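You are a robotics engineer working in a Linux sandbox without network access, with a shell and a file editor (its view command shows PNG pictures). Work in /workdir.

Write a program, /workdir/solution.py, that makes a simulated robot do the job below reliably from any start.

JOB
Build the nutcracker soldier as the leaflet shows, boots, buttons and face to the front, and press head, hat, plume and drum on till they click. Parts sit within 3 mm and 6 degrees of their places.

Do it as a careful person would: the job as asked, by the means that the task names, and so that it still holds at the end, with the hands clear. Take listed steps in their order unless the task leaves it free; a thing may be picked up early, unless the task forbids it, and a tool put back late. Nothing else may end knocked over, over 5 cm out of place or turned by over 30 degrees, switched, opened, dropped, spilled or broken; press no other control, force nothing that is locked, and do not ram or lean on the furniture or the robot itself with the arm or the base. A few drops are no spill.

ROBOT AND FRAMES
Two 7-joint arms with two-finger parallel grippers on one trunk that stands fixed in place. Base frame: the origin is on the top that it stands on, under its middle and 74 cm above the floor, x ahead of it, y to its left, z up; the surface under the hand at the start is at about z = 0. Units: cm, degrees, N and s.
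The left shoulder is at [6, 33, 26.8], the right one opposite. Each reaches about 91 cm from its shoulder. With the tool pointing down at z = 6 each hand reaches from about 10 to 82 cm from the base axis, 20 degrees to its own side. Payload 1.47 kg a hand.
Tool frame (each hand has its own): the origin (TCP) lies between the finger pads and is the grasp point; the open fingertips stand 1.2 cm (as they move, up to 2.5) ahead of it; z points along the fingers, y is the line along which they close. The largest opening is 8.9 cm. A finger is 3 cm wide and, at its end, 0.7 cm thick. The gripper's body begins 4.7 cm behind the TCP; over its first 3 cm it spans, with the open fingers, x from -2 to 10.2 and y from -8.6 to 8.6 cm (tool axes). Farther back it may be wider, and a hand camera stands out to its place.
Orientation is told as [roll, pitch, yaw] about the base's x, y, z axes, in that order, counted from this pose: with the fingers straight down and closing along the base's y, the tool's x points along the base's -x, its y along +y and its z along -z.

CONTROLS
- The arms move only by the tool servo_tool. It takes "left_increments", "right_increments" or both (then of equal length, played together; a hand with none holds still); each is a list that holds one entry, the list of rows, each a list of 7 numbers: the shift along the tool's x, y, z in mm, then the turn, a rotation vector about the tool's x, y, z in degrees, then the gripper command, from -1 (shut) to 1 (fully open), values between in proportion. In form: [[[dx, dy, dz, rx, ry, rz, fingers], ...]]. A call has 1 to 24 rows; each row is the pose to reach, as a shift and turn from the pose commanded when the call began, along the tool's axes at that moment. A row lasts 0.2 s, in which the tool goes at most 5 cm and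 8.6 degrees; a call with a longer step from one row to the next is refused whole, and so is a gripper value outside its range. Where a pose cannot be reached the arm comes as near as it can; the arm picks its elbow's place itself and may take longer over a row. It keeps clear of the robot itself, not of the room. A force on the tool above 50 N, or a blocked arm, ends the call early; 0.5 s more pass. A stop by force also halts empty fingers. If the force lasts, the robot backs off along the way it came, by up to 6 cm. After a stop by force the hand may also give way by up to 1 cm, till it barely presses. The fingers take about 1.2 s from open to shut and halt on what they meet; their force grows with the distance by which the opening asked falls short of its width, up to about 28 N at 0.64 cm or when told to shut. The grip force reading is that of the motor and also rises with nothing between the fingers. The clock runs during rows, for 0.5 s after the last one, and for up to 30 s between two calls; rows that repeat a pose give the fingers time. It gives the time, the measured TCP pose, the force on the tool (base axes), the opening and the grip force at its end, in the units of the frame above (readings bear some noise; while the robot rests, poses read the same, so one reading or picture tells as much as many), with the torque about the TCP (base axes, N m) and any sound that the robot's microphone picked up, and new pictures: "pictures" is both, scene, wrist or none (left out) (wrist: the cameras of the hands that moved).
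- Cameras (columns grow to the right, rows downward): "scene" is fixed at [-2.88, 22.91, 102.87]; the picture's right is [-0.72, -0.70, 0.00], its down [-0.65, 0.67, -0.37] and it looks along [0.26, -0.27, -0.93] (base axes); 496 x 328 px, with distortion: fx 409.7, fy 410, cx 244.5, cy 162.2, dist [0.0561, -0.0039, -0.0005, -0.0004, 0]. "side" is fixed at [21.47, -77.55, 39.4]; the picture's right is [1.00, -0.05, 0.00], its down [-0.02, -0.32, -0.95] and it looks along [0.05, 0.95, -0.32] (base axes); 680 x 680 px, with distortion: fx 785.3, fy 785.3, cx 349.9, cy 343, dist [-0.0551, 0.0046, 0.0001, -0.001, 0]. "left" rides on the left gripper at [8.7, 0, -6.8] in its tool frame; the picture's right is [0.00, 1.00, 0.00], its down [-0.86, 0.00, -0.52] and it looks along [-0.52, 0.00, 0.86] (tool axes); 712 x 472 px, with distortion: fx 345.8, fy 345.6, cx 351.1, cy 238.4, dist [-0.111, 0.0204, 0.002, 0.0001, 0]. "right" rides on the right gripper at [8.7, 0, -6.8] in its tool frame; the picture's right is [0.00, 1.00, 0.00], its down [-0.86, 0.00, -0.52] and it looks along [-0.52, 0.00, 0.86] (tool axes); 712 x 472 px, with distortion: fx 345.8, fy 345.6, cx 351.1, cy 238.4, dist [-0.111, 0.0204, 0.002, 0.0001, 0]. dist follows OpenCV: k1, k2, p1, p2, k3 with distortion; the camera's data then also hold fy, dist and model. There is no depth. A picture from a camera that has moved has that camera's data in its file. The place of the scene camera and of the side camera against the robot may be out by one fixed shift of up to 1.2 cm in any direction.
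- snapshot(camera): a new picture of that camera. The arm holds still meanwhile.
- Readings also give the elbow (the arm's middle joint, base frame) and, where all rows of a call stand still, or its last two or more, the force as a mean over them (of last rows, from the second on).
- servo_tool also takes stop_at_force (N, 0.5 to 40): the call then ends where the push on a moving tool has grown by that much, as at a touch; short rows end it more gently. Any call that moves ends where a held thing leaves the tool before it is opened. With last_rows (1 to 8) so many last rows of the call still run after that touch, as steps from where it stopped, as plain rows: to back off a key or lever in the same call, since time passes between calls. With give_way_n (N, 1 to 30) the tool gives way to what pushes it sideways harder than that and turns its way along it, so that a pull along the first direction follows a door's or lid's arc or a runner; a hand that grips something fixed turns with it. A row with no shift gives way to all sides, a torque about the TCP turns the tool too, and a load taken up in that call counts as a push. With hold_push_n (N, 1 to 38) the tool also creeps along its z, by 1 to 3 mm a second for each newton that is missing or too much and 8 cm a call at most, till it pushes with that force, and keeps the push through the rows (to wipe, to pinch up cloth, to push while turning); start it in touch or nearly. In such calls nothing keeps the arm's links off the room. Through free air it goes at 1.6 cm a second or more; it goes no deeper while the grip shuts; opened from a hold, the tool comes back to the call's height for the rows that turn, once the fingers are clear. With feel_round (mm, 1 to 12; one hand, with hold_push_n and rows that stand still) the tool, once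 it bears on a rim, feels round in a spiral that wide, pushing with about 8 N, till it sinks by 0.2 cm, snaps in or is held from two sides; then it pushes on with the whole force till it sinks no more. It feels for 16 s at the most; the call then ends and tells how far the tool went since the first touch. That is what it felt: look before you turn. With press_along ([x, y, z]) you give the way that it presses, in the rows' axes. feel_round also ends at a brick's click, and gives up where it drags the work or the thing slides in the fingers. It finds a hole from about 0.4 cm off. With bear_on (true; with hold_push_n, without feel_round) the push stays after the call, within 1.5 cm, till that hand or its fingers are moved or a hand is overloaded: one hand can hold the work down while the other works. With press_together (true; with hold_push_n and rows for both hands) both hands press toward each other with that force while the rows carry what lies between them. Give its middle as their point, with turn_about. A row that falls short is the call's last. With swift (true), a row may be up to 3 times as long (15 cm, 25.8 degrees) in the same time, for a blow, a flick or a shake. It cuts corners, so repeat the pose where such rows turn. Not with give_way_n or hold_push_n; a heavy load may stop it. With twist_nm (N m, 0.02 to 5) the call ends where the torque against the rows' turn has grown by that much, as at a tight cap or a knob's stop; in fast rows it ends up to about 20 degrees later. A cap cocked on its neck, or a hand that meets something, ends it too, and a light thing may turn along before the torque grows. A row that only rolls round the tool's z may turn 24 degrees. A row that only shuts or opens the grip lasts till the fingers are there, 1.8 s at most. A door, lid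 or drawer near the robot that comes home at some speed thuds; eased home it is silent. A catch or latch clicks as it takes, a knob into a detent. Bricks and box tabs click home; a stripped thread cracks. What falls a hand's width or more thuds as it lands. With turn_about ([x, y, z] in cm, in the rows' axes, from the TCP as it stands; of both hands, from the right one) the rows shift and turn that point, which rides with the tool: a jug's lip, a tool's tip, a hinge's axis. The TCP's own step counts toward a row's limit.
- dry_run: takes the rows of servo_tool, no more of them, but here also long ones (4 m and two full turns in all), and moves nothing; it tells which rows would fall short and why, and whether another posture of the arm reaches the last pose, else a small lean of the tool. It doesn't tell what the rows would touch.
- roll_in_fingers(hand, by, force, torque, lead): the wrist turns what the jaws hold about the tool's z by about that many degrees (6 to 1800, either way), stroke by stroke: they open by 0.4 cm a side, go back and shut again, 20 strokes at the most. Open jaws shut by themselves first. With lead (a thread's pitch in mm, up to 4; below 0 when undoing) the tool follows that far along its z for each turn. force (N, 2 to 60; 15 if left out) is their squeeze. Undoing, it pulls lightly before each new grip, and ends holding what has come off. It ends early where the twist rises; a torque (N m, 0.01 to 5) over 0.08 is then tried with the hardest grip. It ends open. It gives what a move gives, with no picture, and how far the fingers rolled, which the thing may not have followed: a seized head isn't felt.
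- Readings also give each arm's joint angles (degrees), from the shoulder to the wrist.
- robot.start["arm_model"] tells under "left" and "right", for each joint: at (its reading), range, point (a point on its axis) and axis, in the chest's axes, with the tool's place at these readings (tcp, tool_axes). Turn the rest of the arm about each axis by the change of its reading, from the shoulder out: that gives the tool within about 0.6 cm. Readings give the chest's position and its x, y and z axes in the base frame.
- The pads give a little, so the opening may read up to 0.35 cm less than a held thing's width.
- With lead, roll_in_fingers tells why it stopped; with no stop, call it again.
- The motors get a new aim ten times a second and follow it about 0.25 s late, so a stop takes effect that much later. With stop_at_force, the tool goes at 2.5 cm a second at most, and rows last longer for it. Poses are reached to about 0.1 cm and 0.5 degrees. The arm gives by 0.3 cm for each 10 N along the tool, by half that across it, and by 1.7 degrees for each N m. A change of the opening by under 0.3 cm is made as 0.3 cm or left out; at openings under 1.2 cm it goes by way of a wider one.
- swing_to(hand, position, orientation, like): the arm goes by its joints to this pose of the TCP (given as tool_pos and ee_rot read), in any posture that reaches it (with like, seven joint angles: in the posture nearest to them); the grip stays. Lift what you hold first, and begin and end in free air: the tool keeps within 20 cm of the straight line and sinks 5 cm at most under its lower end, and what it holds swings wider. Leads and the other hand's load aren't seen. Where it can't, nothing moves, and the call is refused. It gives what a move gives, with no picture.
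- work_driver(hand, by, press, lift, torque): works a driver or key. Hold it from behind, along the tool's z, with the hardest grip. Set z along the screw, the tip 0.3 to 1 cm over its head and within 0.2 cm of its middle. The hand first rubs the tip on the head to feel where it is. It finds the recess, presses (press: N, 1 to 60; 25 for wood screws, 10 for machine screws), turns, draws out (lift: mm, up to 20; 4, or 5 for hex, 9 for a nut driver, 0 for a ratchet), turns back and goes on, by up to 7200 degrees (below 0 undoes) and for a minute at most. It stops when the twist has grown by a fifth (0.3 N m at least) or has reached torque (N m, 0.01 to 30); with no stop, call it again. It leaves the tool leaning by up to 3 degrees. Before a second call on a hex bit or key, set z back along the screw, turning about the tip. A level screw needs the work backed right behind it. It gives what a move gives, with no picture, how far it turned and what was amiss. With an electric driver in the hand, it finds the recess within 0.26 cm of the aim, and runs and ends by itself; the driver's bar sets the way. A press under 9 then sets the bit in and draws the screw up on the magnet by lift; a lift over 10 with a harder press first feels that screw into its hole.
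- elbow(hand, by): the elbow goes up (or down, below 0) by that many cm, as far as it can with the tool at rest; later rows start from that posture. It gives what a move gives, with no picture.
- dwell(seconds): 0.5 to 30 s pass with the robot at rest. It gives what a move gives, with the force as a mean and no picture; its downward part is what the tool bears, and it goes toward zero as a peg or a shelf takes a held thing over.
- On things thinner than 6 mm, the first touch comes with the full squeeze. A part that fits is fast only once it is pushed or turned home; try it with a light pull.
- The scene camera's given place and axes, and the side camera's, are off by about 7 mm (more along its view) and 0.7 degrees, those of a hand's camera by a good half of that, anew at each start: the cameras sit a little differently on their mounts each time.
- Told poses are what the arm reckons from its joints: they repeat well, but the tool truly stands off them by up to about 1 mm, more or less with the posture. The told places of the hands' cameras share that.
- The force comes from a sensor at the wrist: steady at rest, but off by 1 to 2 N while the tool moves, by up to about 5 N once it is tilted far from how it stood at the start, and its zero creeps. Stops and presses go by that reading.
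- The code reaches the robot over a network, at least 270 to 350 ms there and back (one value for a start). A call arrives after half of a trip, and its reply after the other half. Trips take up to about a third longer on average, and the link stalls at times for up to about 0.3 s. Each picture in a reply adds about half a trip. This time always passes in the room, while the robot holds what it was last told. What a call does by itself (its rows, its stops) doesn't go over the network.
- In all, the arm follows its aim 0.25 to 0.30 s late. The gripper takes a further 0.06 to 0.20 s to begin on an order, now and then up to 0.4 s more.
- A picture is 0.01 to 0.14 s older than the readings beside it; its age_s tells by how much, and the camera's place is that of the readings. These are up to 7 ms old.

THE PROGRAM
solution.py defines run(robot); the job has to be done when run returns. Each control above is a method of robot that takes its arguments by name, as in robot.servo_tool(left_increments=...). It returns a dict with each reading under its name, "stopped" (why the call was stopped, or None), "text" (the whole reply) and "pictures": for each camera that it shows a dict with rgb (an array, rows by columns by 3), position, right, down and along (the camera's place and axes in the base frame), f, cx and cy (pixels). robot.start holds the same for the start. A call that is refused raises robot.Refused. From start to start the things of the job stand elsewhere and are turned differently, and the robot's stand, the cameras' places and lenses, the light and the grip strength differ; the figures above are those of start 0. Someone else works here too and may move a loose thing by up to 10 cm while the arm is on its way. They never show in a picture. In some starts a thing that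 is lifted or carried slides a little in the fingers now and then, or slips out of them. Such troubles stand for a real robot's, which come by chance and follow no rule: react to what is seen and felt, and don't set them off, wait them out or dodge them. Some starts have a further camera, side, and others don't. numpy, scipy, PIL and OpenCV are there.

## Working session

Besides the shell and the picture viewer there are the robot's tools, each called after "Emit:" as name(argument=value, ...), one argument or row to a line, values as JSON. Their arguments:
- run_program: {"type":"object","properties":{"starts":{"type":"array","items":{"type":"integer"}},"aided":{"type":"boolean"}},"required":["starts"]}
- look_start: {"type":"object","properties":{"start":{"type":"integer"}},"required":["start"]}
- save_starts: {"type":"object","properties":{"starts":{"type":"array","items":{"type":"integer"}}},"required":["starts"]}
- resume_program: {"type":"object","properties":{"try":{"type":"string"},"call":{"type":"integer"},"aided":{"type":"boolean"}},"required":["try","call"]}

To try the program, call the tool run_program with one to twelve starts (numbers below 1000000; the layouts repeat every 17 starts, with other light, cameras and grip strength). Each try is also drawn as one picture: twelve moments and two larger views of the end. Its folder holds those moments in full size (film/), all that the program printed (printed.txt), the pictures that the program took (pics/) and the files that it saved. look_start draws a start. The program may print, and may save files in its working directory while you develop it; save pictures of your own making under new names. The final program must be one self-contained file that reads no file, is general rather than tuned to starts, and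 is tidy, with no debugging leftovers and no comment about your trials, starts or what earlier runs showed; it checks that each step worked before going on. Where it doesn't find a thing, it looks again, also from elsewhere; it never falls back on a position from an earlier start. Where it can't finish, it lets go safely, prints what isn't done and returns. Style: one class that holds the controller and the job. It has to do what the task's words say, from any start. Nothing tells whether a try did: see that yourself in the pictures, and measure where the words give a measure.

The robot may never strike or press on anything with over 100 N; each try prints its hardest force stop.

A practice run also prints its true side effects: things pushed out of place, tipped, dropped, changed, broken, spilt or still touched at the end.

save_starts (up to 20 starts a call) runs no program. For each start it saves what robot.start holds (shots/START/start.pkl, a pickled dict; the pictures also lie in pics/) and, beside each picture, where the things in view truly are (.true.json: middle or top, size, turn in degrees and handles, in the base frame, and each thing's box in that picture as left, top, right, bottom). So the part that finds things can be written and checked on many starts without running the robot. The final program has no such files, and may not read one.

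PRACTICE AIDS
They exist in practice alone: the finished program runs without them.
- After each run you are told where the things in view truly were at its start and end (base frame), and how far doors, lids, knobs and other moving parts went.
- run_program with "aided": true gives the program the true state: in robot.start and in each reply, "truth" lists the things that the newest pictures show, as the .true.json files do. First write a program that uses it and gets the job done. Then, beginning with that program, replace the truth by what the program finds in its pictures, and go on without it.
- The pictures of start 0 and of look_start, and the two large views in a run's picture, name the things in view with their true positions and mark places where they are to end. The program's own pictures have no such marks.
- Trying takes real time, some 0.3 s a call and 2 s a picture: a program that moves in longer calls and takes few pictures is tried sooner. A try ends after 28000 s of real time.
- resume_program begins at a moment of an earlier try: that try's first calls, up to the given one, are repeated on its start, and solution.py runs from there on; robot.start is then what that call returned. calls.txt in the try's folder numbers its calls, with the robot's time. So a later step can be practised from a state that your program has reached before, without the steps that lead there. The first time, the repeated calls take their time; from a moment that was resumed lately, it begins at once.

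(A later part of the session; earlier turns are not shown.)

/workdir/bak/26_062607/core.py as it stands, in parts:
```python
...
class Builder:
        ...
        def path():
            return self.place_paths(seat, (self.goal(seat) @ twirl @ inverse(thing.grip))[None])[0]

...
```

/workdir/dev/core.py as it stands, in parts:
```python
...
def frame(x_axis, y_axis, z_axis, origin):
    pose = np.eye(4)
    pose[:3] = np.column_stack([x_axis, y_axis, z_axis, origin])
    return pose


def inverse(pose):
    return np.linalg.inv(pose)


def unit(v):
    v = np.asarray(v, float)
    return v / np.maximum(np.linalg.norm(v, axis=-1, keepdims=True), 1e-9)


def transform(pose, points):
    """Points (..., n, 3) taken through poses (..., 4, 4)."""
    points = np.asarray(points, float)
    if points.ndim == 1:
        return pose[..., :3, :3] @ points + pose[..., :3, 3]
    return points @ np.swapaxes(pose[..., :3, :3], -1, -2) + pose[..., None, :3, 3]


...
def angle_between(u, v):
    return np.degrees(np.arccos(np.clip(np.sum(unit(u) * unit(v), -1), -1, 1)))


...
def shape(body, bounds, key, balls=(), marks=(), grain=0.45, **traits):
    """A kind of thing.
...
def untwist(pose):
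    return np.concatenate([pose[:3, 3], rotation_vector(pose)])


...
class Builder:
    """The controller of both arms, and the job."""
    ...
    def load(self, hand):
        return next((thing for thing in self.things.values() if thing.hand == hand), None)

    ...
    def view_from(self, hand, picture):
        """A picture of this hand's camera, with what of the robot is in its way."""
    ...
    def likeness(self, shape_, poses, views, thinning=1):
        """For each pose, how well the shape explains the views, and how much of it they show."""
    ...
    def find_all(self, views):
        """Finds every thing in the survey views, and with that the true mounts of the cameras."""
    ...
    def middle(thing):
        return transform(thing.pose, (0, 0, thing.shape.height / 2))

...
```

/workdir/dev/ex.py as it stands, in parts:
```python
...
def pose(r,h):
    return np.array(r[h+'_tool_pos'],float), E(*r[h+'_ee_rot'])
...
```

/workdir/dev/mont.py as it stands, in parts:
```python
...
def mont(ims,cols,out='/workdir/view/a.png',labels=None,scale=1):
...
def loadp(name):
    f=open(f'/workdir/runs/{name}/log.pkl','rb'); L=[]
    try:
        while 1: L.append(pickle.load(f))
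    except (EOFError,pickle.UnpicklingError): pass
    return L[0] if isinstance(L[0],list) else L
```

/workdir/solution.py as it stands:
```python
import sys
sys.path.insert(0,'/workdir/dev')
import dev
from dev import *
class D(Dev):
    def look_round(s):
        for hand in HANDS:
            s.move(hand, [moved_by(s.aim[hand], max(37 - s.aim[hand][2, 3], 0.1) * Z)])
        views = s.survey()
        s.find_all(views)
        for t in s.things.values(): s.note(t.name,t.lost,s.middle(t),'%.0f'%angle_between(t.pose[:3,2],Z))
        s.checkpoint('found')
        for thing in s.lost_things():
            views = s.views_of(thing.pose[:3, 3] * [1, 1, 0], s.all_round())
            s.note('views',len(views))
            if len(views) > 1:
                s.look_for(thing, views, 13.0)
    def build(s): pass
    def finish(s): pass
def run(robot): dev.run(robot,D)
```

Emit:
run_program(
  starts=[159],
  aided=true,
)

```text
start 159: the program ran to its end; ended at 40 s after 13 calls; force stops 0; side effects: none; picture: runs/045_start159/film.png
truly, at the start (base frame, cm): nutcracker plinth middle [21.9, 6.6, 1.6], turned -43.0 degrees; booted leg middle [3.0, 10.1, 1.1], turned -59.0 degrees; booted leg middle [9.1, 22.6, 4.8], turned 51.0 degrees; soldier coat middle [-1.7, -13.6, 3.9], turned 137.0 degrees; soldier arm middle [39.3, 26.9, 3.7], turned -100.0 degrees; soldier arm middle [14.1, -10.5, 3.7], turned 150.0 degrees; gilt staff middle [30.7, 22.8, 8.3], turned -92.0 degrees; soldier head middle [16.8, -27.1, 1.9], turned -103.0 degrees; soldier hat middle [27.1, -7.2, 1.9], turned 5.0 degrees; hat plume middle [30.8, 28.7, 3.2], turned -92.0 degrees; toy drum middle [25.8, -22.4, 1.4], turned -103.0 degrees; nutcracker leaflet middle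 [50.2, -0.8, 13.3], turned -89.0 degrees; art brush middle [29.0, 48.2, 12.6], turned -72.0 degrees; art brush middle [30.0, 48.8, 12.6], turned -40.0 degrees; art brush middle [30.5, 50.5, 12.6], turned 8.0 degrees; art brush middle [29.8, 51.5, 12.5], turned 5.0 degrees
truly, at the end (base frame, cm): nutcracker plinth middle [21.9, 6.6, 1.6], turned -43.0 degrees; booted leg middle [3.0, 10.1, 1.1], turned -59.0 degrees; booted leg middle [9.1, 22.6, 4.8], turned 51.0 degrees; soldier coat middle [-1.7, -13.6, 3.9], turned 137.0 degrees; soldier arm middle [39.3, 26.9, 3.7], turned -100.0 degrees; soldier arm middle [14.1, -10.5, 3.7], turned 150.0 degrees; gilt staff middle [30.7, 22.8, 8.3], turned -92.0 degrees; soldier head middle [16.8, -27.1, 1.9], turned -103.0 degrees; soldier hat middle [27.1, -7.2, 1.9], turned 5.0 degrees; hat plume middle [30.8, 28.7, 3.2], turned -92.0 degrees; toy drum middle [25.8, -22.4, 1.4], turned -103.0 degrees; wood stain tin middle [26.5, -49.0, 5.9], turned -105.0 degrees
real 48 cpu 16 mem 202
```

```bash
cd /workdir/dev; cp final_044.py ../solution.py; cat ../runs/045_start159/notes.txt; ls ../runs/045_start159 ../runs/045_start159/pics; cat mont.py; grep -n "REGION\|WHOLE_TABLE" p0*.py
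```

```text
13 40 survey hole [ 0.   -2.92] [ 0.   37.55] [ 0. -3.]
13 40 survey plinth False [21.92  6.58  1.55] 0
13 40 survey rack False [23.63 25.98  1.2 ] 0
13 40 survey leaflet False [50.15 -0.83 13.1 ] 0
13 40 survey tin False [ 26.46 -47.45   5.9 ] 0
13 40 survey staff False [30.69 22.83  8.31] 1
13 40 survey plume False [30.77 28.77  3.16] 1
13 40 survey coat False [ -1.59 -13.71   3.85] 0
13 40 survey hat False [27.21 -7.26  1.9 ] 0
13 40 survey drum False [ 25.94 -22.51   1.39] 0
13 40 survey head False [ 17.05 -27.03   2.07] 85
13 40 survey one leg False [ 8.72 22.82  4.8 ] 0
13 40 survey other leg False [2.87 9.97 1.66] 100
13 40 survey one arm False [39.15 26.15  3.7 ] 0
13 40 survey other arm False [ 13.47 -10.21   3.7 ] 0
13 40 survey glass False [29.06 49.32  9.5 ] 0
../runs/045_start159:
calls.txt
cp13.pkl
film
film.png
log.pkl
notes.txt
pics
printed.txt
solution.py
start.pkl

../runs/045_start159/pics:
000_left.json
000_left.png
000_right.json
000_right.png
000_scene.json
000_scene.png
000_side.json
000_side.png
005_left.json
005_left.png
006_left.json
006_left.png
008_left.json
008_left.png
009_left.json
009_left.png
014_right.json
014_right.png
015_right.json
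015_right.png
017_right.json
017_right.png
018_right.json
018_right.png
import cv2,numpy as np,pickle,sys
def mont(ims,cols,out='/workdir/view/a.png',labels=None,scale=1):
    H=max(i.shape[0] for i in ims); W=max(i.shape[1] for i in ims); rows=-(-len(ims)//cols)
    M=np.zeros((rows*H,cols*W,3),np.uint8)
    for k,i in enumerate(ims):
        i=np.ascontiguousarray(i).copy()
        if labels: cv2.putText(i,str(labels[k]),(4,16),0,.55,(255,255,0),1,cv2.LINE_AA)
        M[k//cols*H:k//cols*H+i.shape[0],k%cols*W:k%cols*W+i.shape[1]]=i
    if scale!=1: M=cv2.resize(M,None,fx=scale,fy=scale,interpolation=cv2.INTER_AREA if scale<1 else cv2.INTER_CUBIC)
    cv2.imwrite(out,M[...,::-1])
def load(run):
    import glob
    return pickle.load(open(glob.glob(f'/workdir/runs/{run:03d}_*/log.pkl')[0],'rb'))
def pics(log): return [(t,c,p) for t,r in log for c,p in r.get('pictures',{}).items()]
def proj(p,X):
    X=np.asarray(X,float)-p['position']; z=X@p['along']; x=X@p['right']/z; y=X@p['down']/z
    k1,k2,p1,p2,k3=p['dist']; r=x*x+y*y; d=1+r*(k1+r*(k2+r*k3))
    return np.stack([p['f']*(x*d+2*p1*x*y+p2*(r+2*x*x))+p['cx'],p['fy']*(y*d+p1*(r+2*y*y)+2*p2*x*y)+p['cy']],-1)
def rect(p,o,u,v,ur,vr,s=30,grid=1,gamma=.6):
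    U,V=np.meshgrid(np.arange(ur[0],ur[1],1/s),np.arange(vr[0],vr[1],1/s))
    X=np.array(o)+U[...,None]*np.array(u)+V[...,None]*np.array(v)
    m=proj(p,X).astype('f4'); im=cv2.remap(p['rgb'],m[...,0],m[...,1],cv2.INTER_CUBIC)
    im=(255*(im/255.)**gamma).astype('u1'); ov=im.copy()
    if grid:
      for a in range(int(np.ceil(ur[0]/grid))*grid,int(ur[1])+1,grid):
        x=int(round((a-ur[0])*s)); cv2.line(ov,(x,0),(x,9999),(0,255,0) if a else (255,0,0),1); cv2.putText(im,str(a),(x+1,30),0,.4,(255,0,0)); cv2.putText(ov,str(a),(x+1,30),0,.4,(255,0,0))
      for a in range(int(np.ceil(vr[0]/grid))*grid,int(vr[1])+1,grid):
        x=int(round((a-vr[0])*s)); cv2.line(ov,(0,x),(9999,x),(0,255,0) if a else (255,0,0),1); cv2.putText(im,str(a),(1,x-1),0,.4,(255,0,0)); cv2.putText(ov,str(a),(1,x-1),0,.4,(255,0,0))
    return cv2.addWeighted(im,.7,ov,.3,0)
def loadp(name):
    f=open(f'/workdir/runs/{name}/log.pkl','rb'); L=[]
    try:
        while 1: L.append(pickle.load(f))
    except (EOFError,pickle.UnpicklingError): pass
    return L[0] if isinstance(L[0],list) else L
p0b_shapes.py:177:REGIONS = {"leaflet": ((42, 74), (-14, 26)), "tin": ((18, 54), (-54, -26)), "glass": ((18, 56), (42, 74))}
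p0b_shapes.py:181:PARTS_REGION, WHOLE_TABLE = ((-6, 62), (-42, 58)), ((-12, 72), (-60, 74))
```

```bash
cd /workdir/dev; export OMP_NUM_THREADS=1 OPENBLAS_NUM_THREADS=1; cat p1_class.py; cat ../runs/044_start159/pics/005_left.json; echo; cat ../runs/045_start159/pics/005_left.json; echo; python - <<'EOF'
import cv2,numpy as np
for n in ['005_left','006_left','008_left','009_left','014_right','015_right','017_right','018_right']:
    a=cv2.imread(f'../runs/044_start159/pics/{n}.png').astype(int); b=cv2.imread(f'../runs/045_start159/pics/{n}.png').astype(int)
    print(n,np.abs(a-b).mean())
EOF
head -16 ../runs/045_start159/calls.txt; cat ../runs/044_start159/printed.txt
```

```text
class Builder:
    """The controller of both arms, and the job."""

    def __init__(self, robot):
        self.robot = robot
        self.state = robot.start
        self.arms = {hand: self.read_arm(hand) for hand in HANDS}
        self.asked = {hand: FULL_OPENING for hand in HANDS}
        self.aim = {hand: self.tool(hand) for hand in HANDS}
        self.landings = {hand: 1 for hand in HANDS}
        self.way_back = {hand: [] for hand in HANDS}
        self.came_by = dict(self.aim)
        self.mount = {hand: CAMERA_MOUNT for hand in HANDS}
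        self.random = np.random.default_rng(0)
        self.snaps = 0
        self.failures = []
        self.dropped = []
        self.cramped = []
        self.things = {name: Record(name=name, kind=name.split()[-1], shape=SHAPES[name.split()[-1]], pose=None,
                                    views=[], lost=False, studied=False, hand=None, grip=None, taken=None,
                                    gape=GAPE, gripped=0.0, seat=None, clicked=False, fault=0.0, corrections=0)
                       for name in THINGS}

{"position": [15.31, 14.02, 42.85], "right": [-0.001, 1.0, 0.0005], "down": [0.856, 0.0006, 0.517], "along": [0.517, 0.0009, -0.856], "f": 345.8, "cx": 351.1, "cy": 238.4, "fy": 345.6, "dist": [-0.111, 0.0204, 0.002, 0.0001, 0], "model": "radial", "age_s": 0.129}
{"position": [15.3, 14.06, 42.85], "right": [-0.0011, 1.0, 0.0006], "down": [0.856, 0.0007, 0.5171], "along": [0.5171, 0.0012, -0.856], "f": 345.8, "cx": 351.1, "cy": 238.4, "fy": 345.6, "dist": [-0.111, 0.0204, 0.002, 0.0001, 0], "model": "radial", "age_s": 0.122}
005_left 1.7524876214054466
006_left 2.591090784295055
008_left 1.762120707166889
009_left 3.6826229527709007
014_right 3.415606352758205
015_right 2.661358154002412
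017_right 2.6733489256014726
018_right 4.105975845870628
1 1.1 s servo_tool
2 2.6 s servo_tool
3 6.2 s swing_to
4 8.4 s servo_tool
5 12.3 s servo_tool
6 16.1 s servo_tool
7 19.9 s servo_tool
8 23.9 s swing_to
9 27.4 s swing_to
10 28.7 s servo_tool
11 32.5 s servo_tool
12 36.3 s servo_tool
13 40.1 s servo_tool
Not done: staff, plume, coat, hat, drum, head, one leg, other leg, one arm, other arm
```

```bash
cd /workdir/dev; export OMP_NUM_THREADS=1 OPENBLAS_NUM_THREADS=1; cat > q78.py <<'EOF'
from rp import *
import json
run='045_start159'; L=loadp(run)
for f in sorted(glob.glob('/workdir/runs/044_start159/pics/*.json'))[4:]:
    j=json.load(open(f)); p,a=np.array(j['position']),np.array(j['along']); t=(1.5-p[2])/a[2]
    print(os.path.basename(f)[:-5],np.round(p+t*a,0)[:2],'d%.0f'%t,end=' | ')
print()
def pic(name):
    j=json.load(open(f'/workdir/runs/044_start159/pics/{name}.json')); j['rgb']=cv2.imread(f'/workdir/runs/044_start159/pics/{name}.png')[...,::-1].copy(); return j
def tool_of(j):
    c=frame(unit(np.array(j['right'])),unit(np.array(j['down'])),unit(np.array(j['along'])),np.array(j['position']))
    u,_,vt=np.linalg.svd(c[:3,:3]); c[:3,:3]=u@vt
    return c@inverse(CAMERA_MOUNT)
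names=['005_left','006_left','008_left','009_left','014_right','015_right','017_right','018_right']
b=Builder(Record(start=pickle.load(open(f'/workdir/runs/{run}/start.pkl','rb'))))
b.note=lambda *a:print(*a)
V=[]
rs=[r for t,r in L[1:] if r.get('pictures')]
print([(r['n'],list(r['pictures'])) for r in rs])
last=None;k=0
for t,r in L[1:]:
    if 'left_tool_pos' in r: last=r
    if r.get('pictures'):
        b.state={**last}; h=list(r['pictures'])[0]; j=pic(names[k]); k+=1
        v=b.view_from(h,j); print(untwist(inverse(v.tool)@tool_of(j))); v.tool=tool_of(j); V.append(v)
pickle.dump(V,open('v159.pkl','wb'))
b.find_all(V)
for t in b.things.values(): print(t.name,t.lost,b.middle(t),'%.0f'%angle_between(t.pose[:3,2],Z))
EOF
python q78.py
```

```text
005_left [40. 14.] d48 | 006_left [28. 40.] d48 | 008_left [16. 22.] d48 | 009_left [28. 16.] d48 | 014_right [ 40. -14.] d48 | 015_right [ 28. -40.] d48 | 017_right [ 15. -22.] d48 | 018_right [ 28. -16.] d48 | 023_left [ -4. -12.] d27 | 025_left [ -4. -15.] d27 | 031_left [  3. -14.] d26 | 036_left [ 16. -27.] d27 | 038_left [ 17. -31.] d27 | 044_left [ 23. -32.] d40 | 049_left [ 12. -24.] d25 | 050_left [ 16. -32.] d25 | 055_left [64. 15.] d40 | 056_left [40. 14.] d48 | 057_left [28. 40.] d48 | 059_left [16. 22.] d48 | 060_left [28. 16.] d48 | 065_right [ 40. -14.] d48 | 066_right [ 28. -40.] d48 | 067_right [ 15. -22.] d48 | 069_right [ 28. -16.] d48 | 070_right [ 62. -53.] d24 | 076_right [ 63. -57.] d29 | 080_right [ 39. -58.] d23 | 081_right [ 34. -59.] d23 | 082_right [ 37. -64.] d23 | 085_right [63. 16.] d40 | 092_left [63.  9.] d40 | 096_left [52. 19.] d29 | 097_left [46. 27.] d34 | 101_left [45.  9.] d34 | 105_left [40. 14.] d48 | 106_left [28. 40.] d48 | 107_left [16. 22.] d48 | 108_left [28. 16.] d48 | 112_right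 [ 40. -14.] d48 | 113_right [ 28. -40.] d48 | 114_right [ 16. -22.] d48 | 115_right [ 28. -16.] d48 | 117_right [ 40. -59.] d23 | 118_right [ 34. -57.] d23 | 119_right [ 35. -64.] d23 | 123_right [ 62. -52.] d27 | 128_right [ 63. -61.] d32 | 131_right [ 6. 11.] d42 | 136_right [-2. -2.] d28 | 137_right [ 5. -7.] d34 | 138_right [64. 15.] d40 | 144_left [40. 14.] d48 | 145_left [28. 40.] d48 | 146_left [16. 22.] d48 | 147_left [28. 16.] d48 | 151_right [ 40. -14.] d48 | 152_right [ 28. -40.] d48 | 153_right [ 16. -22.] d48 | 154_right [ 28. -16.] d48 | 155_right [ 61. -51.] d28 | 160_right [ 62. -61.] d28 | 162_right [-1.  6.] d28 | 163_right [ 5. -5.] d28 | 166_right [-4. -3.] d32 | 167_right [  4. -13.] d41 | 171_right [ 39. -58.] d23 | 172_right [ 33. -59.] d23 | 173_right [ 37. -64.] d23 | 176_right [ 43. -58.] d23 | 178_right [ 38. -59.] d23 | 179_right [ 41. -64.] d23 | 180_right [64. 15.] d40 | 187_left [62.  8.] d40 | 190_left [46. 26.] d33 | 194_left [38. 14.] d38 | 197_left [51. 15.] d28 | 200_left [41. 14.] d48 | 201_left [28. 40.] d48 | 202_left [15. 22.] d48 | 203_left [28. 16.] d48 | 207_right [ 40. -14.] d48 | 208_right [ 28. -40.] d48 | 209_right [ 15. -22.] d48 | 210_right [ 28. -16.] d48 | 211_right [ 63. -49.] d39 | 212_right [ 65. -56.] d26 | 213_right [ 39. -57.] d23 | 214_right [ 33. -59.] d23 | 216_right [ 38. -63.] d23 | 220_left [ 26. -19.] d27 | 221_left [ 22. -24.] d27 | 224_left [ 29. -24.] d27 | 226_left [64. 16.] d40 | 230_left [62.  9.] d40 | 234_left [46. 25.] d32 | 240_left [40.  9.] d40 | 246_left [51. 17.] d27 | 247_left [41. 14.] d48 | 248_left [28. 40.] d48 | 249_left [15. 22.] d48 | 250_left [28. 16.] d48 | 254_right [ 40. -14.] d48 | 255_right [ 28. -40.] d48 | 256_right [ 15. -22.] d48 | 257_right [ 28. -16.] d48 | 258_right [ 64.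 -56.] d28 | 259_right [ 38. -57.] d23 | 260_right [ 33. -61.] d23 | 261_right [ 39. -63.] d23 | 265_right [ 42. -56.] d24 | 266_right [ 36. -59.] d24 | 267_right [ 42. -63.] d24 | 271_left [ 24. -19.] d27 | 272_left [ 24. -26.] d27 | 277_left [ 30. -22.] d27 | 278_left [64. 17.] d40 | 282_left [63.  9.] d40 | 285_left [16. 39.] d36 | 286_left [ 8. 23.] d36 | 296_left [40. 14.] d48 | 297_left [28. 40.] d48 | 298_left [16. 22.] d48 | 299_left [28. 16.] d48 | 302_right [ 40. -14.] d48 | 303_right [ 28. -40.] d48 | 304_right [ 16. -22.] d48 | 305_right [ 28. -16.] d48 | 306_right [ 62. -52.] d28 | 311_right [ 63. -60.] d28 | 315_right [ 8. 10.] d41 | 319_right [-2.  1.] d28 | 320_right [ 6. -6.] d33 | 326_right [10.  1.] d41 | 333_left [-1.  2.] d28 | 334_left [ -3. -10.] d33 | 337_left [60. 17.] d39 | 341_left [60.  6.] d39 | 345_right [ 40. -59.] d23 | 346_right [ 34. -58.] d23 | 347_right [ 36. -63.] d23 | 
[(4, ['left']), (5, ['left']), (6, ['left']), (7, ['left']), (10, ['right']), (11, ['right']), (12, ['right']), (13, ['right'])]
[-0.04  0.05 -0.03  0.07 -0.03 -0.06]
[-0.12 -0.05 -0.02 -0.02 -0.01 -0.27]
[-0.1  -0.12 -0.07 -0.06 -0.06 -0.1 ]
[-0.04  0.03 -0.05 -0.35  0.04  0.18]
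[-0.15 -0.04  0.28 -0.1  -0.33  0.18]
[-0.28 -0.02  0.29  0.25  0.02  0.07]
[-0.33  0.14  0.23 -0.06  0.05 -0.11]
[-0.17  0.09  0.25  0.11 -0.26 -0.42]
hole [ 0.   -2.92] [ 0.   38.23] [ 0.   -2.99]
plinth False [21.75  6.68  1.55] 0
rack False [23.65 26.08  1.2 ] 0
leaflet False [49.99 -0.89 13.1 ] 0
tin False [ 26.82 -48.22   5.9 ] 0
staff False [30.69 22.87  8.31] 1
plume False [30.81 28.81  3.14] 1
coat True [ -0.5  -13.47   3.85] 0
hat False [26.92 -7.19  1.9 ] 0
drum False [ 25.52 -22.46   1.38] 0
head True [ 16.79 -27.48   2.06] 88
one leg False [ 8.69 23.06  4.8 ] 0
other leg True [53.45 12.57  2.58] 81
one arm False [39.17 26.1   3.7 ] 0
other arm False [ 13.14 -10.06   3.7 ] 0
glass False [29.14 49.05  9.5 ] 0
```

```bash
cd /workdir/dev; export OMP_NUM_THREADS=1 OPENBLAS_NUM_THREADS=1; sed -n 95,185p p0b_shapes.py; grep -n "def rate_colours" -A62 p0*.py | cut -d- -f3- ; grep -n "def gain_at" -A16 p0*.py | cut -d- -f3-; python - <<'EOF'
from mont import *
names=['005_left','006_left','008_left','009_left','014_right','015_right','017_right','018_right']
mont([cv2.imread(f'/workdir/runs/044_start159/pics/{n}.png')[...,::-1] for n in names],2,labels=names,scale=.9)
EOF
```

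```text
        [block((-21, 21), (0, 0.3), (0.3, 30.5), ANY, BOARD)] + [
            block(across, (-0.02, 0.1), up, paint, BOARD) for across, up, paint in (
                ((12.5, 19.7), (4.1, 9.5), GREEN), ((5, 11), (2.2, 3.6), GREEN), ((-19, -13), (18.6, 20.4), GREEN),
                ((6.5, 9.7), (6.6, 9.1), RED), ((-0.8, 1.2), (21.4, 23.6), RED), ((7.2, 9), (10.7, 12.3), BLACK),
                ((-17.4, -15.1), (6.2, 8.4), BLACK), ((-14.7, -12.6), (11.8, 14), BLACK))],
        [block((-21.5, 21.5), (-0.3, 3), (0, 31), at=BOARD), block((-21, 21), (0, 12), (0, 16))],
        ([GREEN], 0.0), grain=0.7),
    "tin": shape([rod(0, 11.8, 5.4, BUSY)], [bound(0, 12.3, 6.0)], ([BUSY], 10.0), grain=1.3, turns_freely=True),
    "glass": shape([rod(2, 17, 0.9, BRUSHES), rod(17, 23, 0.9, BUSY)], [bound(0, 25, 7.0)], ([BRUSHES], 10.0),
                   grain=0.6, turns_freely=True),
    "rack": shape(
        [block((-6, 6), (-10, 10), (0, RACK_TOP), WOOD)]
        + [bore(x, y, RACK_TOP, radius) for x in (-3, 3) for y, radius in ((-7, 0.43), (0, 0.9))],
        [block((-6, 6), (-10, 10), (0, RACK_TOP))], ([WOOD], RACK_TOP), grain=0.9),
    "plinth": shape(
        [block((-7, 7), (-5.2, 5.2), (0, PLINTH_TOP), GREEN)],
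        [block((-7, 7), (-5.2, 5.2), (0, PLINTH_TOP)), bound(PLINTH_TOP, 3.1, 0.4, shift(4.3, -2.8))],
        ([GREEN], PLINTH_TOP), grain=0.5,
        marks=[block((-6.6, 6.6), (-5.22, -5.1), (0.65, 1.1), GOLD), peg(PLINTH_TOP, 3.1, at=shift(4.3, -2.8)),
               bore(1.25, 0.8, PLINTH_TOP, 0.43), bore(-1.25, 0.8, PLINTH_TOP, 0.43),
               bore(-5.6, -1.2, PLINTH_TOP, 0.33)]),
    "leg": shape(
        [peg(1.3, 0), peg(8.3, 9.6), rod(1.3, 1.4, 1.05, WHITE), rod(1.31, 4.5, 1.06, BLACK),
         rod(4.5, 4.8, 1.08, GOLD), rod(4.8, 8.3, 1.05, WHITE)],
        [bound(0, 9.6, 0.4), bound(1.3, 8.3, 1.05), block((-0.9, 0.9), (-2.1, 0), (1.3, 2.4))],
        ([BLACK], 3.0), column(2.2, 7.4, 1.05) + column(0.45, 1.2, 0.4) + column(8.4, 9.15, 0.4)
        + [(x, -1.5, 1.9, 0.6) for x in (-0.4, 0.4)],
        marks=[block((-0.9, 0.9), (-2.05, -0.2), (1.35, 2.33), BLACK, rounding=0.38)],
        grain=0.3, tilts=(50, 130), width=2.1, shaft=(1.4, 8.3), holds=(7.0, 6.1, 5.2, 4.0, 2.8), front=(-Y, 100)),
    "coat": shape(
        [lathe([(2.6, 0)] + rounded(2.6, 6.4, 0.3), RED), rod(0.01, 0.33, 2.63, GOLD), rod(1.2, 2.1, 2.62, BLACK),
         peg(6.4, 7.7)],
        [bound(0, 6.4, 2.6), bound(6.4, 7.7, 0.4)], ([RED], 4.0), drum_balls(0, 6.4, 2.6) + column(6.6, 7.3, 0.4),
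        marks=[block((-0.57, 0.57), (-2.67, -2.3), (1.1, 2.2), GOLD)]
        + [dot(2.63, side * angle, z, size, paint) for side in (-1, 1) for angle, z, size, paint in
           ((90, 5.1, 0.43, HOLE), (31.5, 5.15, 0.25, GOLD), (27.2, 4.07, 0.25, GOLD), (22.7, 3.0, 0.25, GOLD))]
        + [rod(z - 0.08, z + 0.08, 2.625, GOLD, arc=(-22, 22)) for z in (3.0, 4.07, 5.15)],
        grain=0.3, tilts=(88, 92), width=5.2, shaft=(2.3, 6.1), holds=(4.6, 3.8), front=(-Y, 55),
        play=(0.1, 0.1, 0.3, 0.7, 0.7, 4.0)),
    "arm": shape(
        [lathe(rounded(0.76, 0, -0.43) + [(0.76, 1.4)], WHITE), rod(1.4, 2.1, 0.85, GOLD), rod(2.1, 6.88, 0.82, RED),
         lathe([(0.84, 6.88)] + rounded(0.84, 7.4, 0.22), GOLD)],
        [bound(0, 7.4, 0.83), bound(0, 2.46, 0.4, ARM_PEG)], ([RED], 4.5),
        column(0.8, 6.6, 0.82) + [(x, 0, 6, 0.45) for x in (-1.3, -2.05)],
        marks=[peg(0.6, 2.46, chamfer=0.17, at=ARM_PEG)],
        grain=0.25, tilts=(85, 105), width=1.65, shaft=(0.5, 7.2), holds=(5.9, 5.0, 4.1, 3.4, 2.2), front=(-X, 100),
        joint=6.0, play=(0.3, 0.03, 0.04, 5.0, 1.0, 0.5)),
    "head": shape(
        [rod(0, 3.8, 2.1, SKIN), peg(3.8, 5.1)],
        [bound(0, 3.8, 2.15), bound(3.8, 5.1, 0.4), block((-0.3, 0.3), (-2.66, -1.7), (1.7, 2.8)),
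         block((-0.85, 0.85), (-2.44, -1.5), (0, 0.8))], ([SKIN, WHITE], 2.0),
        drum_balls(0, 3.8, 2.2) + column(4.0, 4.7, 0.4) + [(0, -2.2, 2.25, 0.6)],
        marks=[rod(0.32, 3.7, 2.19, WHITE, arc=(70, 290)),
               block((-0.3, 0.3), (-2.64, -1.7), (1.7, 2.8), SKIN, rounding=0.2),
               block((-0.85, 0.85), (-2.44, -1.5), (0, 0.8), WHITE, rounding=0.18),
               rod(0.86, 1.28, 2.12, WHITE, arc=(-19, 19)), rod(1.35, 1.65, 2.12, BLACK, arc=(-22, 22))]
        + [dot(2.12, side * 23.3, 2.72, 0.23, BLUE) for side in (-1, 1)],
        grain=0.28, tilts=(86, 94), width=4.3, shaft=(0.3, 3.7), holds=(1.8, 2.3, 2.8), front=(-Y, 70)),
    "hat": shape(
        [lathe([(2.29, 0)] + rounded(2.28, 3.8, 0.18), BLACK), rod(0.01, 0.73, 2.31, GOLD),
         rod(3.1, 3.45, 2.31, GOLD), bore(0, 0, 3.8, 0.38)],
        [bound(0, 3.8, 2.3)], ([BLACK], 2.0), drum_balls(0, 3.8, 2.3),
        tilts=(88, 92), turns_freely=True, width=4.6, shaft=(0.2, 3.6), holds=(1.9, 2.4, 2.9)),
    "drum": shape(
        [rod(0, 0.37, 1.77, WHITE), rod(0.02, 0.35, 1.84, GOLD), rod(0.1, 2.4, 1.8, BLUE),
         rod(2.4, 2.75, 1.84, GOLD), rod(2.4, 2.77, 1.77, WHITE)],
        [bound(0, 2.8, 1.82)], ([BLUE, WHITE], 2.2), drum_balls(0, 2.8, 1.82),
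        grain=0.4, tilts=(88, 92), turns_freely=True, width=3.65, shaft=(0.1, 2.7), holds=(1.7, 2.1, 2.5)),
    "plume": shape(
        [peg(1.2, 0, 0.3, 0.08), rod(1.2, 1.46, 0.7, GOLD, sides=16),
         lathe([(0.69, 1.46), (0.71, 2.45), (0.56, 3.2), (0.08, 3.86)], WHITE, sides=16)],
        [bound(0, 1.2, 0.3), bound(1.2, 3.86, 0.7)], ([WHITE], 2.5), column(0.35, 1.0, 0.3) + column(1.9, 3.1, 0.7),
        grain=0.2, tilts=(70, 110), turns_freely=True, width=1.4, shaft=(1.2, 2.9), holds=(2.3, 2.7, 3.1)),
    "staff": shape(
        [rod(0, 13.4, 0.3, GOLD, sides=16), lathe([(0.68, 13.4), (0.7, 14.8), (0.18, 15.6)], GOLD, sides=16)],
        [bound(0, 13.4, 0.3), bound(13.4, 15.6, 0.7)], ([GOLD], 9.0), column(0.35, 13.0, 0.32) + column(14, 14.9, 0.7),
        grain=0.3, tilts=(86, 90), turns_freely=True, width=0.6, shaft=(3.0, 13.0), holds=(6.0, 8.0, 10.0)),
}

# In the order in which they are looked for, with the regions of those that are only in the way.
THINGS = ("plinth", "rack", "leaflet", "tin", "staff", "plume", "coat", "hat", "drum", "head",
          "one leg", "other leg", "one arm", "other arm", "glass")
REGIONS = {"leaflet": ((42, 74), (-14, 26)), "tin": ((18, 54), (-54, -26)), "glass": ((18, 56), (42, 74))}
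RACK_HOLES = {"leg": (-7, RACK_TOP - 1.3), "arm": (0, 0.5), "staff": (7, 0.5), "plume": (7, RACK_TOP - 1.2)}
# Where fingertips press on a part that clicks: the height on it and their opening.
PRESS_AT = {"head": (3.8, 1.4), "hat": (3.8, 0.0), "plume": (3.6, 0.5), "drum": (2.77, 0.0)}
PARTS_REGION, WHOLE_TABLE = ((-6, 62), (-42, 58)), ((-12, 72), (-60, 74))
# Dark discs on the drum's underside: its hole and, to compare with, its whole skin.
DRUM_DISCS = [sampled([disc], [disc, *SHAPES["drum"].solids], 0.12)
              for disc in (rod(-0.01, 0.1, 0.3, BLACK), rod(-0.01, 0.1, 1.4, BLACK))]
BLOT = shape([rod(-2.5, 2.5, 5.0, ANY)], [], None)  # covers a place that only looked like a lost thing
p0b_shapes.py:318:def rate_colours(view):
    """Fills in the cost of each paint over the grid, against the table as this picture shows it.

    What looks like the table beyond its sure part is taken for the table as well.
    """
    pixels = to_pixels(view, GRID)
    rgb = cv2.remap(cv2.GaussianBlur(view.rgb, (0, 0), 0.7), pixels, None, cv2.INTER_LINEAR)
    tone = tones(rgb)
    bare = (view.behind == TABLE) & (view.depth > 0)
    bare = bare if bare.sum() > 2000 else view.depth > 20
    hue = np.median(tone[bare], axis=0)[1:]
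    bare &= np.abs(tone[..., 1:] - hue).sum(-1) < 0.15
    usual = np.median(tone[bare], axis=0)
    local, offset = np.zeros_like(tone[::4, ::4]), (tone - usual)[::4, ::4]
    for tolerance in (0.6, 0.3, 0.2):
        weight = bare[::4, ::4, None] * np.exp(-((offset - local)[..., :1] / tolerance) ** 2)
        local = (ndimage.gaussian_filter(weight * offset, (6, 6, 0))
                 / (ndimage.gaussian_filter(weight, (6, 6, 0)) + 0.03))
    view.table = usual + local
    costs = paint_costs(tone - cv2.resize(view.table, tone.shape[1::-1]))
    warm_glare = (rgb[..., 0] > GLARE) & (rgb[..., 2] > 0.65 * GLARE)
    costs[WHITE][rgb.mean(-1) > GLARE] = np.log(np.prod(COLOURS[WHITE, 3:]))
    costs[ANY] = np.minimum(costs[ANY], costs[WHITE])
    for paint in (WOOD, SKIN):
        costs[paint][warm_glare] = costs[ANY][warm_glare]
    table_too = (ndimage.uniform_filter(1.0 * (costs[TABLE] < costs[ANY] + 1), 45) > 0.55) & (view.depth > 15)
    for paints in (view.behind, view.bare[1]):
        paints[table_too & (paints == ROOM)] = TABLE
    slope = ndimage.gaussian_filter(ndimage.gaussian_gradient_magnitude(tone[..., 0], 1.0), 1.5)
    reddening = ndimage.white_tophat(ndimage.gaussian_filter(tone[..., 1], 1.0), 15)
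    patterns = np.clip([np.log(slope / 0.022 + 1e-3), (reddening - 0.05) / 0.06], -1.0, 2.0)
    view.costs = np.concatenate([costs, np.take_along_axis(costs, view.behind[None], 0) - patterns]).astype(np.float16)


def grid_cells(camera, points):
    """The grid cell in which each point appears (0 if in none), and its depth."""
    seen = transform(inverse(camera).astype(np.float32), points)
    depth = np.maximum(seen[..., 2], 1)
    rows, columns = GRID.shape[:2]
    column_ = (seen[..., 0] / (depth * GRID_STEP) + columns / 2).astype(int)
    row = (seen[..., 1] / (depth * GRID_STEP) + rows / 2).astype(int)
    inside = (column_ > 0) & (column_ < columns) & (row > 0) & (row < rows) & (depth > 3)
    return np.where(inside, row * columns + column_, 0), depth


def gain_at(view, paints, cells, depth):
    """How much better the paints explain these cells than what is known to be there."""
    costs = view.costs.reshape(len(view.costs), -1)
    gain = costs[view.behind.ravel()[cells], cells].astype(np.float32) - costs[paints, cells]
    free = view.depth.ravel()[cells] > depth - 0.4
    return np.clip(gain, -3, 3) * free, free


def model_edges(solids, scene, view, camera):
    """The edges that these solids should show in the view, with the paints on either side."""
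    pixel = 1 / view.focal[0]
    eye = camera[:3, 3]
    spacing = 4 * pixel * np.linalg.norm(transform(solids[0].pose, solids[0].centre) - eye)
    points, along = map(np.vstack, zip(*[outline(one, eye, spacing) for one in solids]))
    seen = transform(inverse(camera), points)
    spots = seen[:, :2] / np.maximum(seen[:, 2:], 0.1)
    keep = (seen[:, 2] > 3) & in_picture(view, spots, 6)
    points, seen, spots, along = points[keep], seen[keep], spots[keep], along[keep] @ camera[:3, :3]
p0b_shapes.py:363:def gain_at(view, paints, cells, depth):
    """How much better the paints explain these cells than what is known to be there."""
    costs = view.costs.reshape(len(view.costs), -1)
    gain = costs[view.behind.ravel()[cells], cells].astype(np.float32) - costs[paints, cells]
    free = view.depth.ravel()[cells] > depth - 0.4
    return np.clip(gain, -3, 3) * free, free


def model_edges(solids, scene, view, camera):
    """The edges that these solids should show in the view, with the paints on either side."""
    pixel = 1 / view.focal[0]
    eye = camera[:3, 3]
    spacing = 4 * pixel * np.linalg.norm(transform(solids[0].pose, solids[0].centre) - eye)
    points, along = map(np.vstack, zip(*[outline(one, eye, spacing) for one in solids]))
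    seen = transform(inverse(camera), points)
    spots = seen[:, :2] / np.maximum(seen[:, 2:], 0.1)
    keep = (seen[:, 2] > 3) & in_picture(view, spots, 6)
```

View /workdir/view/a.png

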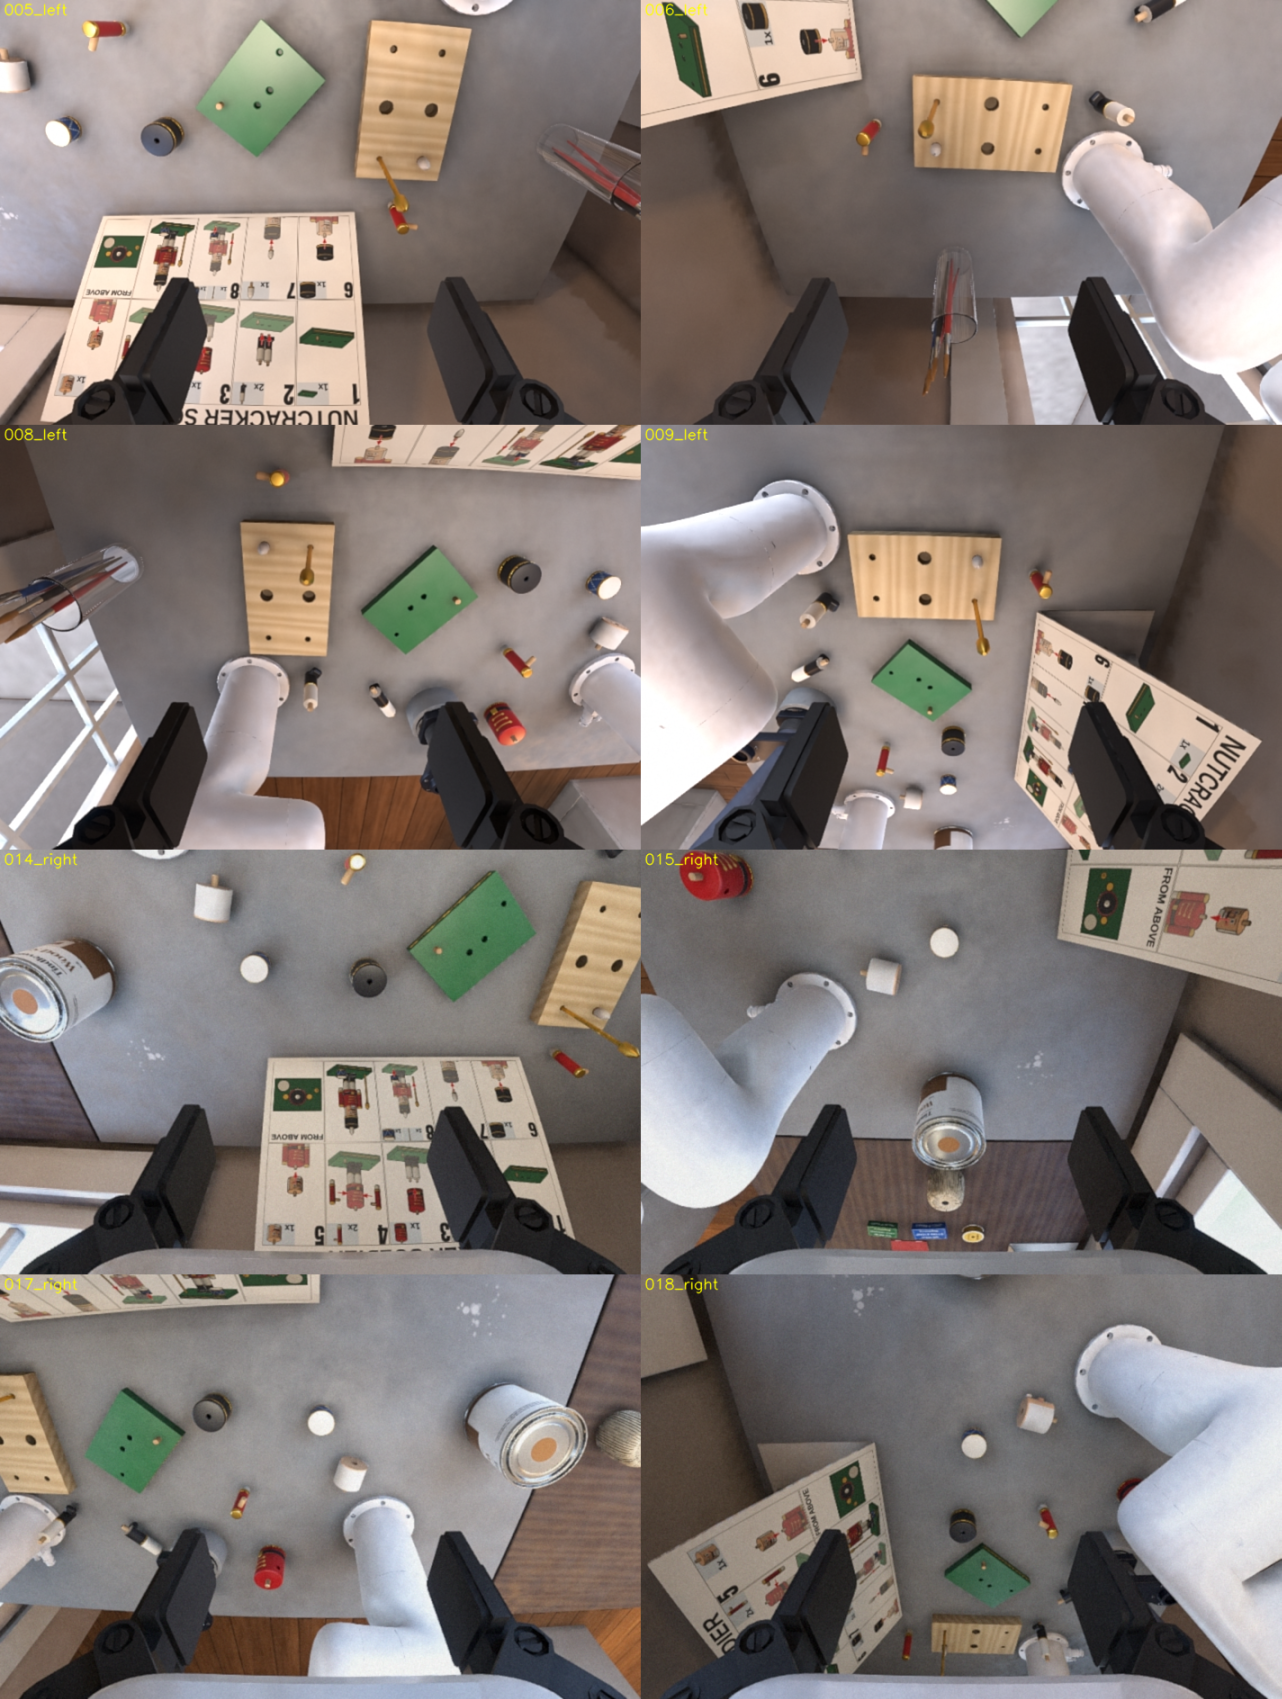

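```bash
cd /workdir/dev; export OMP_NUM_THREADS=1 OPENBLAS_NUM_THREADS=1; cat > q79.py <<'EOF'
from rp import *
import json,copy
run='045_start159'; L=loadp(run)
def pic(name):
    j=json.load(open(f'/workdir/runs/044_start159/pics/{name}.json')); j['rgb']=cv2.imread(f'/workdir/runs/044_start159/pics/{name}.png')[...,::-1].copy(); return j
def cam(j):
    c=frame(unit(np.array(j['right'])),unit(np.array(j['down'])),unit(np.array(j['along'])),np.array(j['position']))
    u,_,vt=np.linalg.svd(c[:3,:3]); c[:3,:3]=u@vt
    return c
def views(names=['005_left','006_left','008_left','009_left','014_right','015_right','017_right','018_right']):
    b=Builder(Record(start=pickle.load(open(f'/workdir/runs/{run}/start.pkl','rb'))))
    b.note=lambda *a:None
    V=[];last=None;k=0
    for t,r in L[1:]:
        if 'left_tool_pos' in r: last=r
        if r.get('pictures'):
            b.state={**last}; h=list(r['pictures'])[0]; j=pic(names[k]); k+=1
            v=b.view_from(h,j); told=inverse(v.tool)@cam(r['pictures'][h]); new=cam(j)@inverse(told)
            if __name__=='__main__': print(untwist(inverse(v.tool)@new),untwist(inverse(CAMERA_MOUNT)@told))
            v.tool=new; V.append(v)
    return b,V
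if __name__=='__main__':
    b,V=views()
    ks=b.key_spots
    def key(*a,**k):
        r=ks(*a,**k); print('   spots',a[0],a[1],r.tolist()); return r
    b.key_spots=key
    ch=b.choose
    def choose(t,poses,views):
        print(t.name,[(np.round(transform(p,(0,0,t.shape.height/2)),1).tolist(),round(float(m))) for p,m in zip(poses,b.likeness(t.shape,poses,views)[0])])
        return ch(t,poses,views)
    b.choose=choose
    b.find_all(V)
    for t in b.things.values(): print(t.name,t.lost,b.middle(t),'%.0f'%angle_between(t.pose[:3,2],Z))
    print([untwist(inverse(CAMERA_MOUNT)@b.mount[h]) for h in HANDS])
EOF
python q79.py
```

```text
[-0.01 -0.04  0.    0.01  0.    0.01] [ 0.09  0.04 -0.01 -0.04 -0.02 -0.09]
[-0.   -0.04  0.05  0.03 -0.03 -0.21] [-0.03  0.14 -0.    0.02  0.07 -0.03]
[-0.05 -0.06 -0.01 -0.02  0.05 -0.02] [-0.08  0.06 -0.02 -0.11  0.07 -0.05]
[-0.07  0.02  0.03 -0.32  0.08  0.18] [ 0.01  0.01 -0.09 -0.03  0.02  0.01]
[ 0.03  0.03 -0.02 -0.11 -0.29  0.2 ] [-0.07 -0.02  0.35 -0.04  0.   -0.02]
[-0.02  0.03  0.04  0.2   0.03  0.07] [-0.04  0.09  0.36 -0.02 -0.04 -0.02]
[-0.03  0.08 -0.03  0.    0.15 -0.12] [ 0.06  0.1   0.38 -0.11  0.05  0.04]
[ 0.    0.02 -0.04  0.15 -0.23 -0.4 ] [ 0.06 -0.01  0.34 -0.03  0.04  0.01]
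   spots [1] 1.8 [[22.5, 6.0]]
   spots [7] 2.4 [[21.0, 24.5]]
   spots [12] 10.0 [[53.5, -35.0], [53.5, -26.5], [27.0, -46.0], [30.5, -49.5], [28.5, -54.0], [24.5, -54.0], [51.0, -45.0], [26.5, -38.5]]
staff [([30.5, 22.7, 8.3], 1167)]
plume [([30.8, 28.7, 3.1], 438)]
   spots [2] 4.0 [[-1.0, -14.5], [13.5, -10.5], [39.0, 26.0]]
   spots [2] 2.6 [[39.0, 26.0], [-3.5, -15.0], [0.0, -14.5], [13.0, -10.5]]
coat [([-0.6, -13.7, 3.8], 3497), ([-0.6, -13.7, 3.8], 3492), ([-0.8, -13.7, 3.8], 3439), ([-0.6, -13.7, 3.8], 3364)]
   spots [4] 2.0 [[27.5, -8.0], [9.5, 22.5], [5.5, -1.5], [56.0, 13.0], [3.5, 10.5]]
   spots [4] 2.3 [[27.5, -8.0], [9.5, 22.5], [5.5, -2.0], [4.0, 11.0], [56.0, 13.5], [7.0, 8.0], [42.0, -10.5]]
hat [([27.2, -7.3, 1.9], 1995)]
   spots [3, 5] 2.2 [[26.0, -23.0], [17.0, -27.5], [11.5, -34.0]]
   spots [3, 5] 1.825 [[26.0, -23.0], [17.0, -27.5], [11.5, -34.5], [7.0, 27.5]]
drum [([25.8, -22.6, 1.4], 2786)]
   spots [8, 5] 2.0 [[17.0, -27.5], [11.5, -34.5], [6.0, 27.5], [8.0, 23.0], [11.5, -29.5], [13.5, -10.0], [1.0, 9.0], [11.5, 31.5]]
   spots [8, 5] 2.15 [[17.0, -27.5], [23.5, 23.0], [24.0, 29.0], [11.5, -34.5], [8.0, 23.0], [6.0, 27.5], [13.5, -10.0], [12.0, -30.0]]
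head [([17.0, -27.3, 2.3], 1441), ([18.0, -27.4, 2.2], 1281), ([18.1, -27.1, 2.6], 1029), ([17.3, -27.3, 2.6], 885)]
   spots [4] 3.0 [[10.0, 23.0], [42.0, -10.0], [5.5, -2.5], [46.5, 57.5], [55.5, 14.0], [4.5, 11.0], [7.5, 7.5], [15.5, 29.5]]
   spots [4] 1.05 [[9.0, 22.5], [18.0, -25.0], [3.0, 10.0], [56.5, 12.5], [5.5, 0.0]]
one leg [([8.8, 22.9, 4.8], 1039), ([8.7, 22.9, 4.8], 767), ([8.8, 22.9, 4.8], 711)]
   spots [4] 3.0 [[42.0, -10.0], [5.5, -2.5], [46.5, 57.5], [55.5, 14.0], [4.5, 11.0], [7.5, 7.5], [15.5, 29.5], [5.0, -7.0]]
   spots [4] 1.05 [[18.0, -25.0], [3.0, 10.0], [56.5, 12.5], [5.5, 0.0], [6.0, 9.0], [9.5, 21.0], [28.0, -9.5], [4.0, -5.5]]
other leg [([54.7, 11.9, 2.0], 199), ([54.6, 12.2, 3.3], 193), ([54.0, 12.3, 3.0], 183), ([54.1, 12.5, 2.5], 183)]
   spots [2] 4.5 [[13.5, -10.0], [39.0, 26.0]]
   spots [2] 1.0 [[39.5, 26.5], [13.0, -11.0]]
one arm [([39.1, 26.0, 3.7], 1985), ([13.4, -10.1, 3.7], 1613), ([39.1, 26.1, 3.7], 1260)]
   spots [2] 4.5 [[13.5, -10.0]]
   spots [2] 1.0 [[13.0, -11.0]]
other arm [([13.4, -10.1, 3.7], 1625), ([13.4, -10.1, 3.7], 1031)]
   spots [13] 10.0 [[29.0, 49.0], [32.5, 69.0], [30.0, 65.5]]
plinth False [21.86  6.61  1.55] 0
rack False [23.65 26.01  1.2 ] 0
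leaflet False [50.05 -0.91 13.1 ] 0
tin False [ 26.83 -48.06   5.9 ] 0
staff False [30.7  22.83  8.27] 1
plume False [30.79 28.77  3.13] 1
coat True [ -0.72 -13.72   3.85] 0
hat False [27.09 -7.24  1.9 ] 0
drum False [ 25.76 -22.48   1.39] 0
head True [ 16.97 -27.39   2.08] 85
one leg False [ 8.71 22.91  4.8 ] 0
other leg True [54.65 12.08  3.31] 62
one arm False [39.16 26.1   3.7 ] 0
other arm False [ 13.33 -10.15   3.7 ] 0
glass False [29.13 48.85  9.5 ] 0
[array([ 0.03, -0.13, -0.42, -0.13, -0.09,  0.19]), array([-0.91,  0.77,  0.03,  0.47,  0.92,  0.02])]
```

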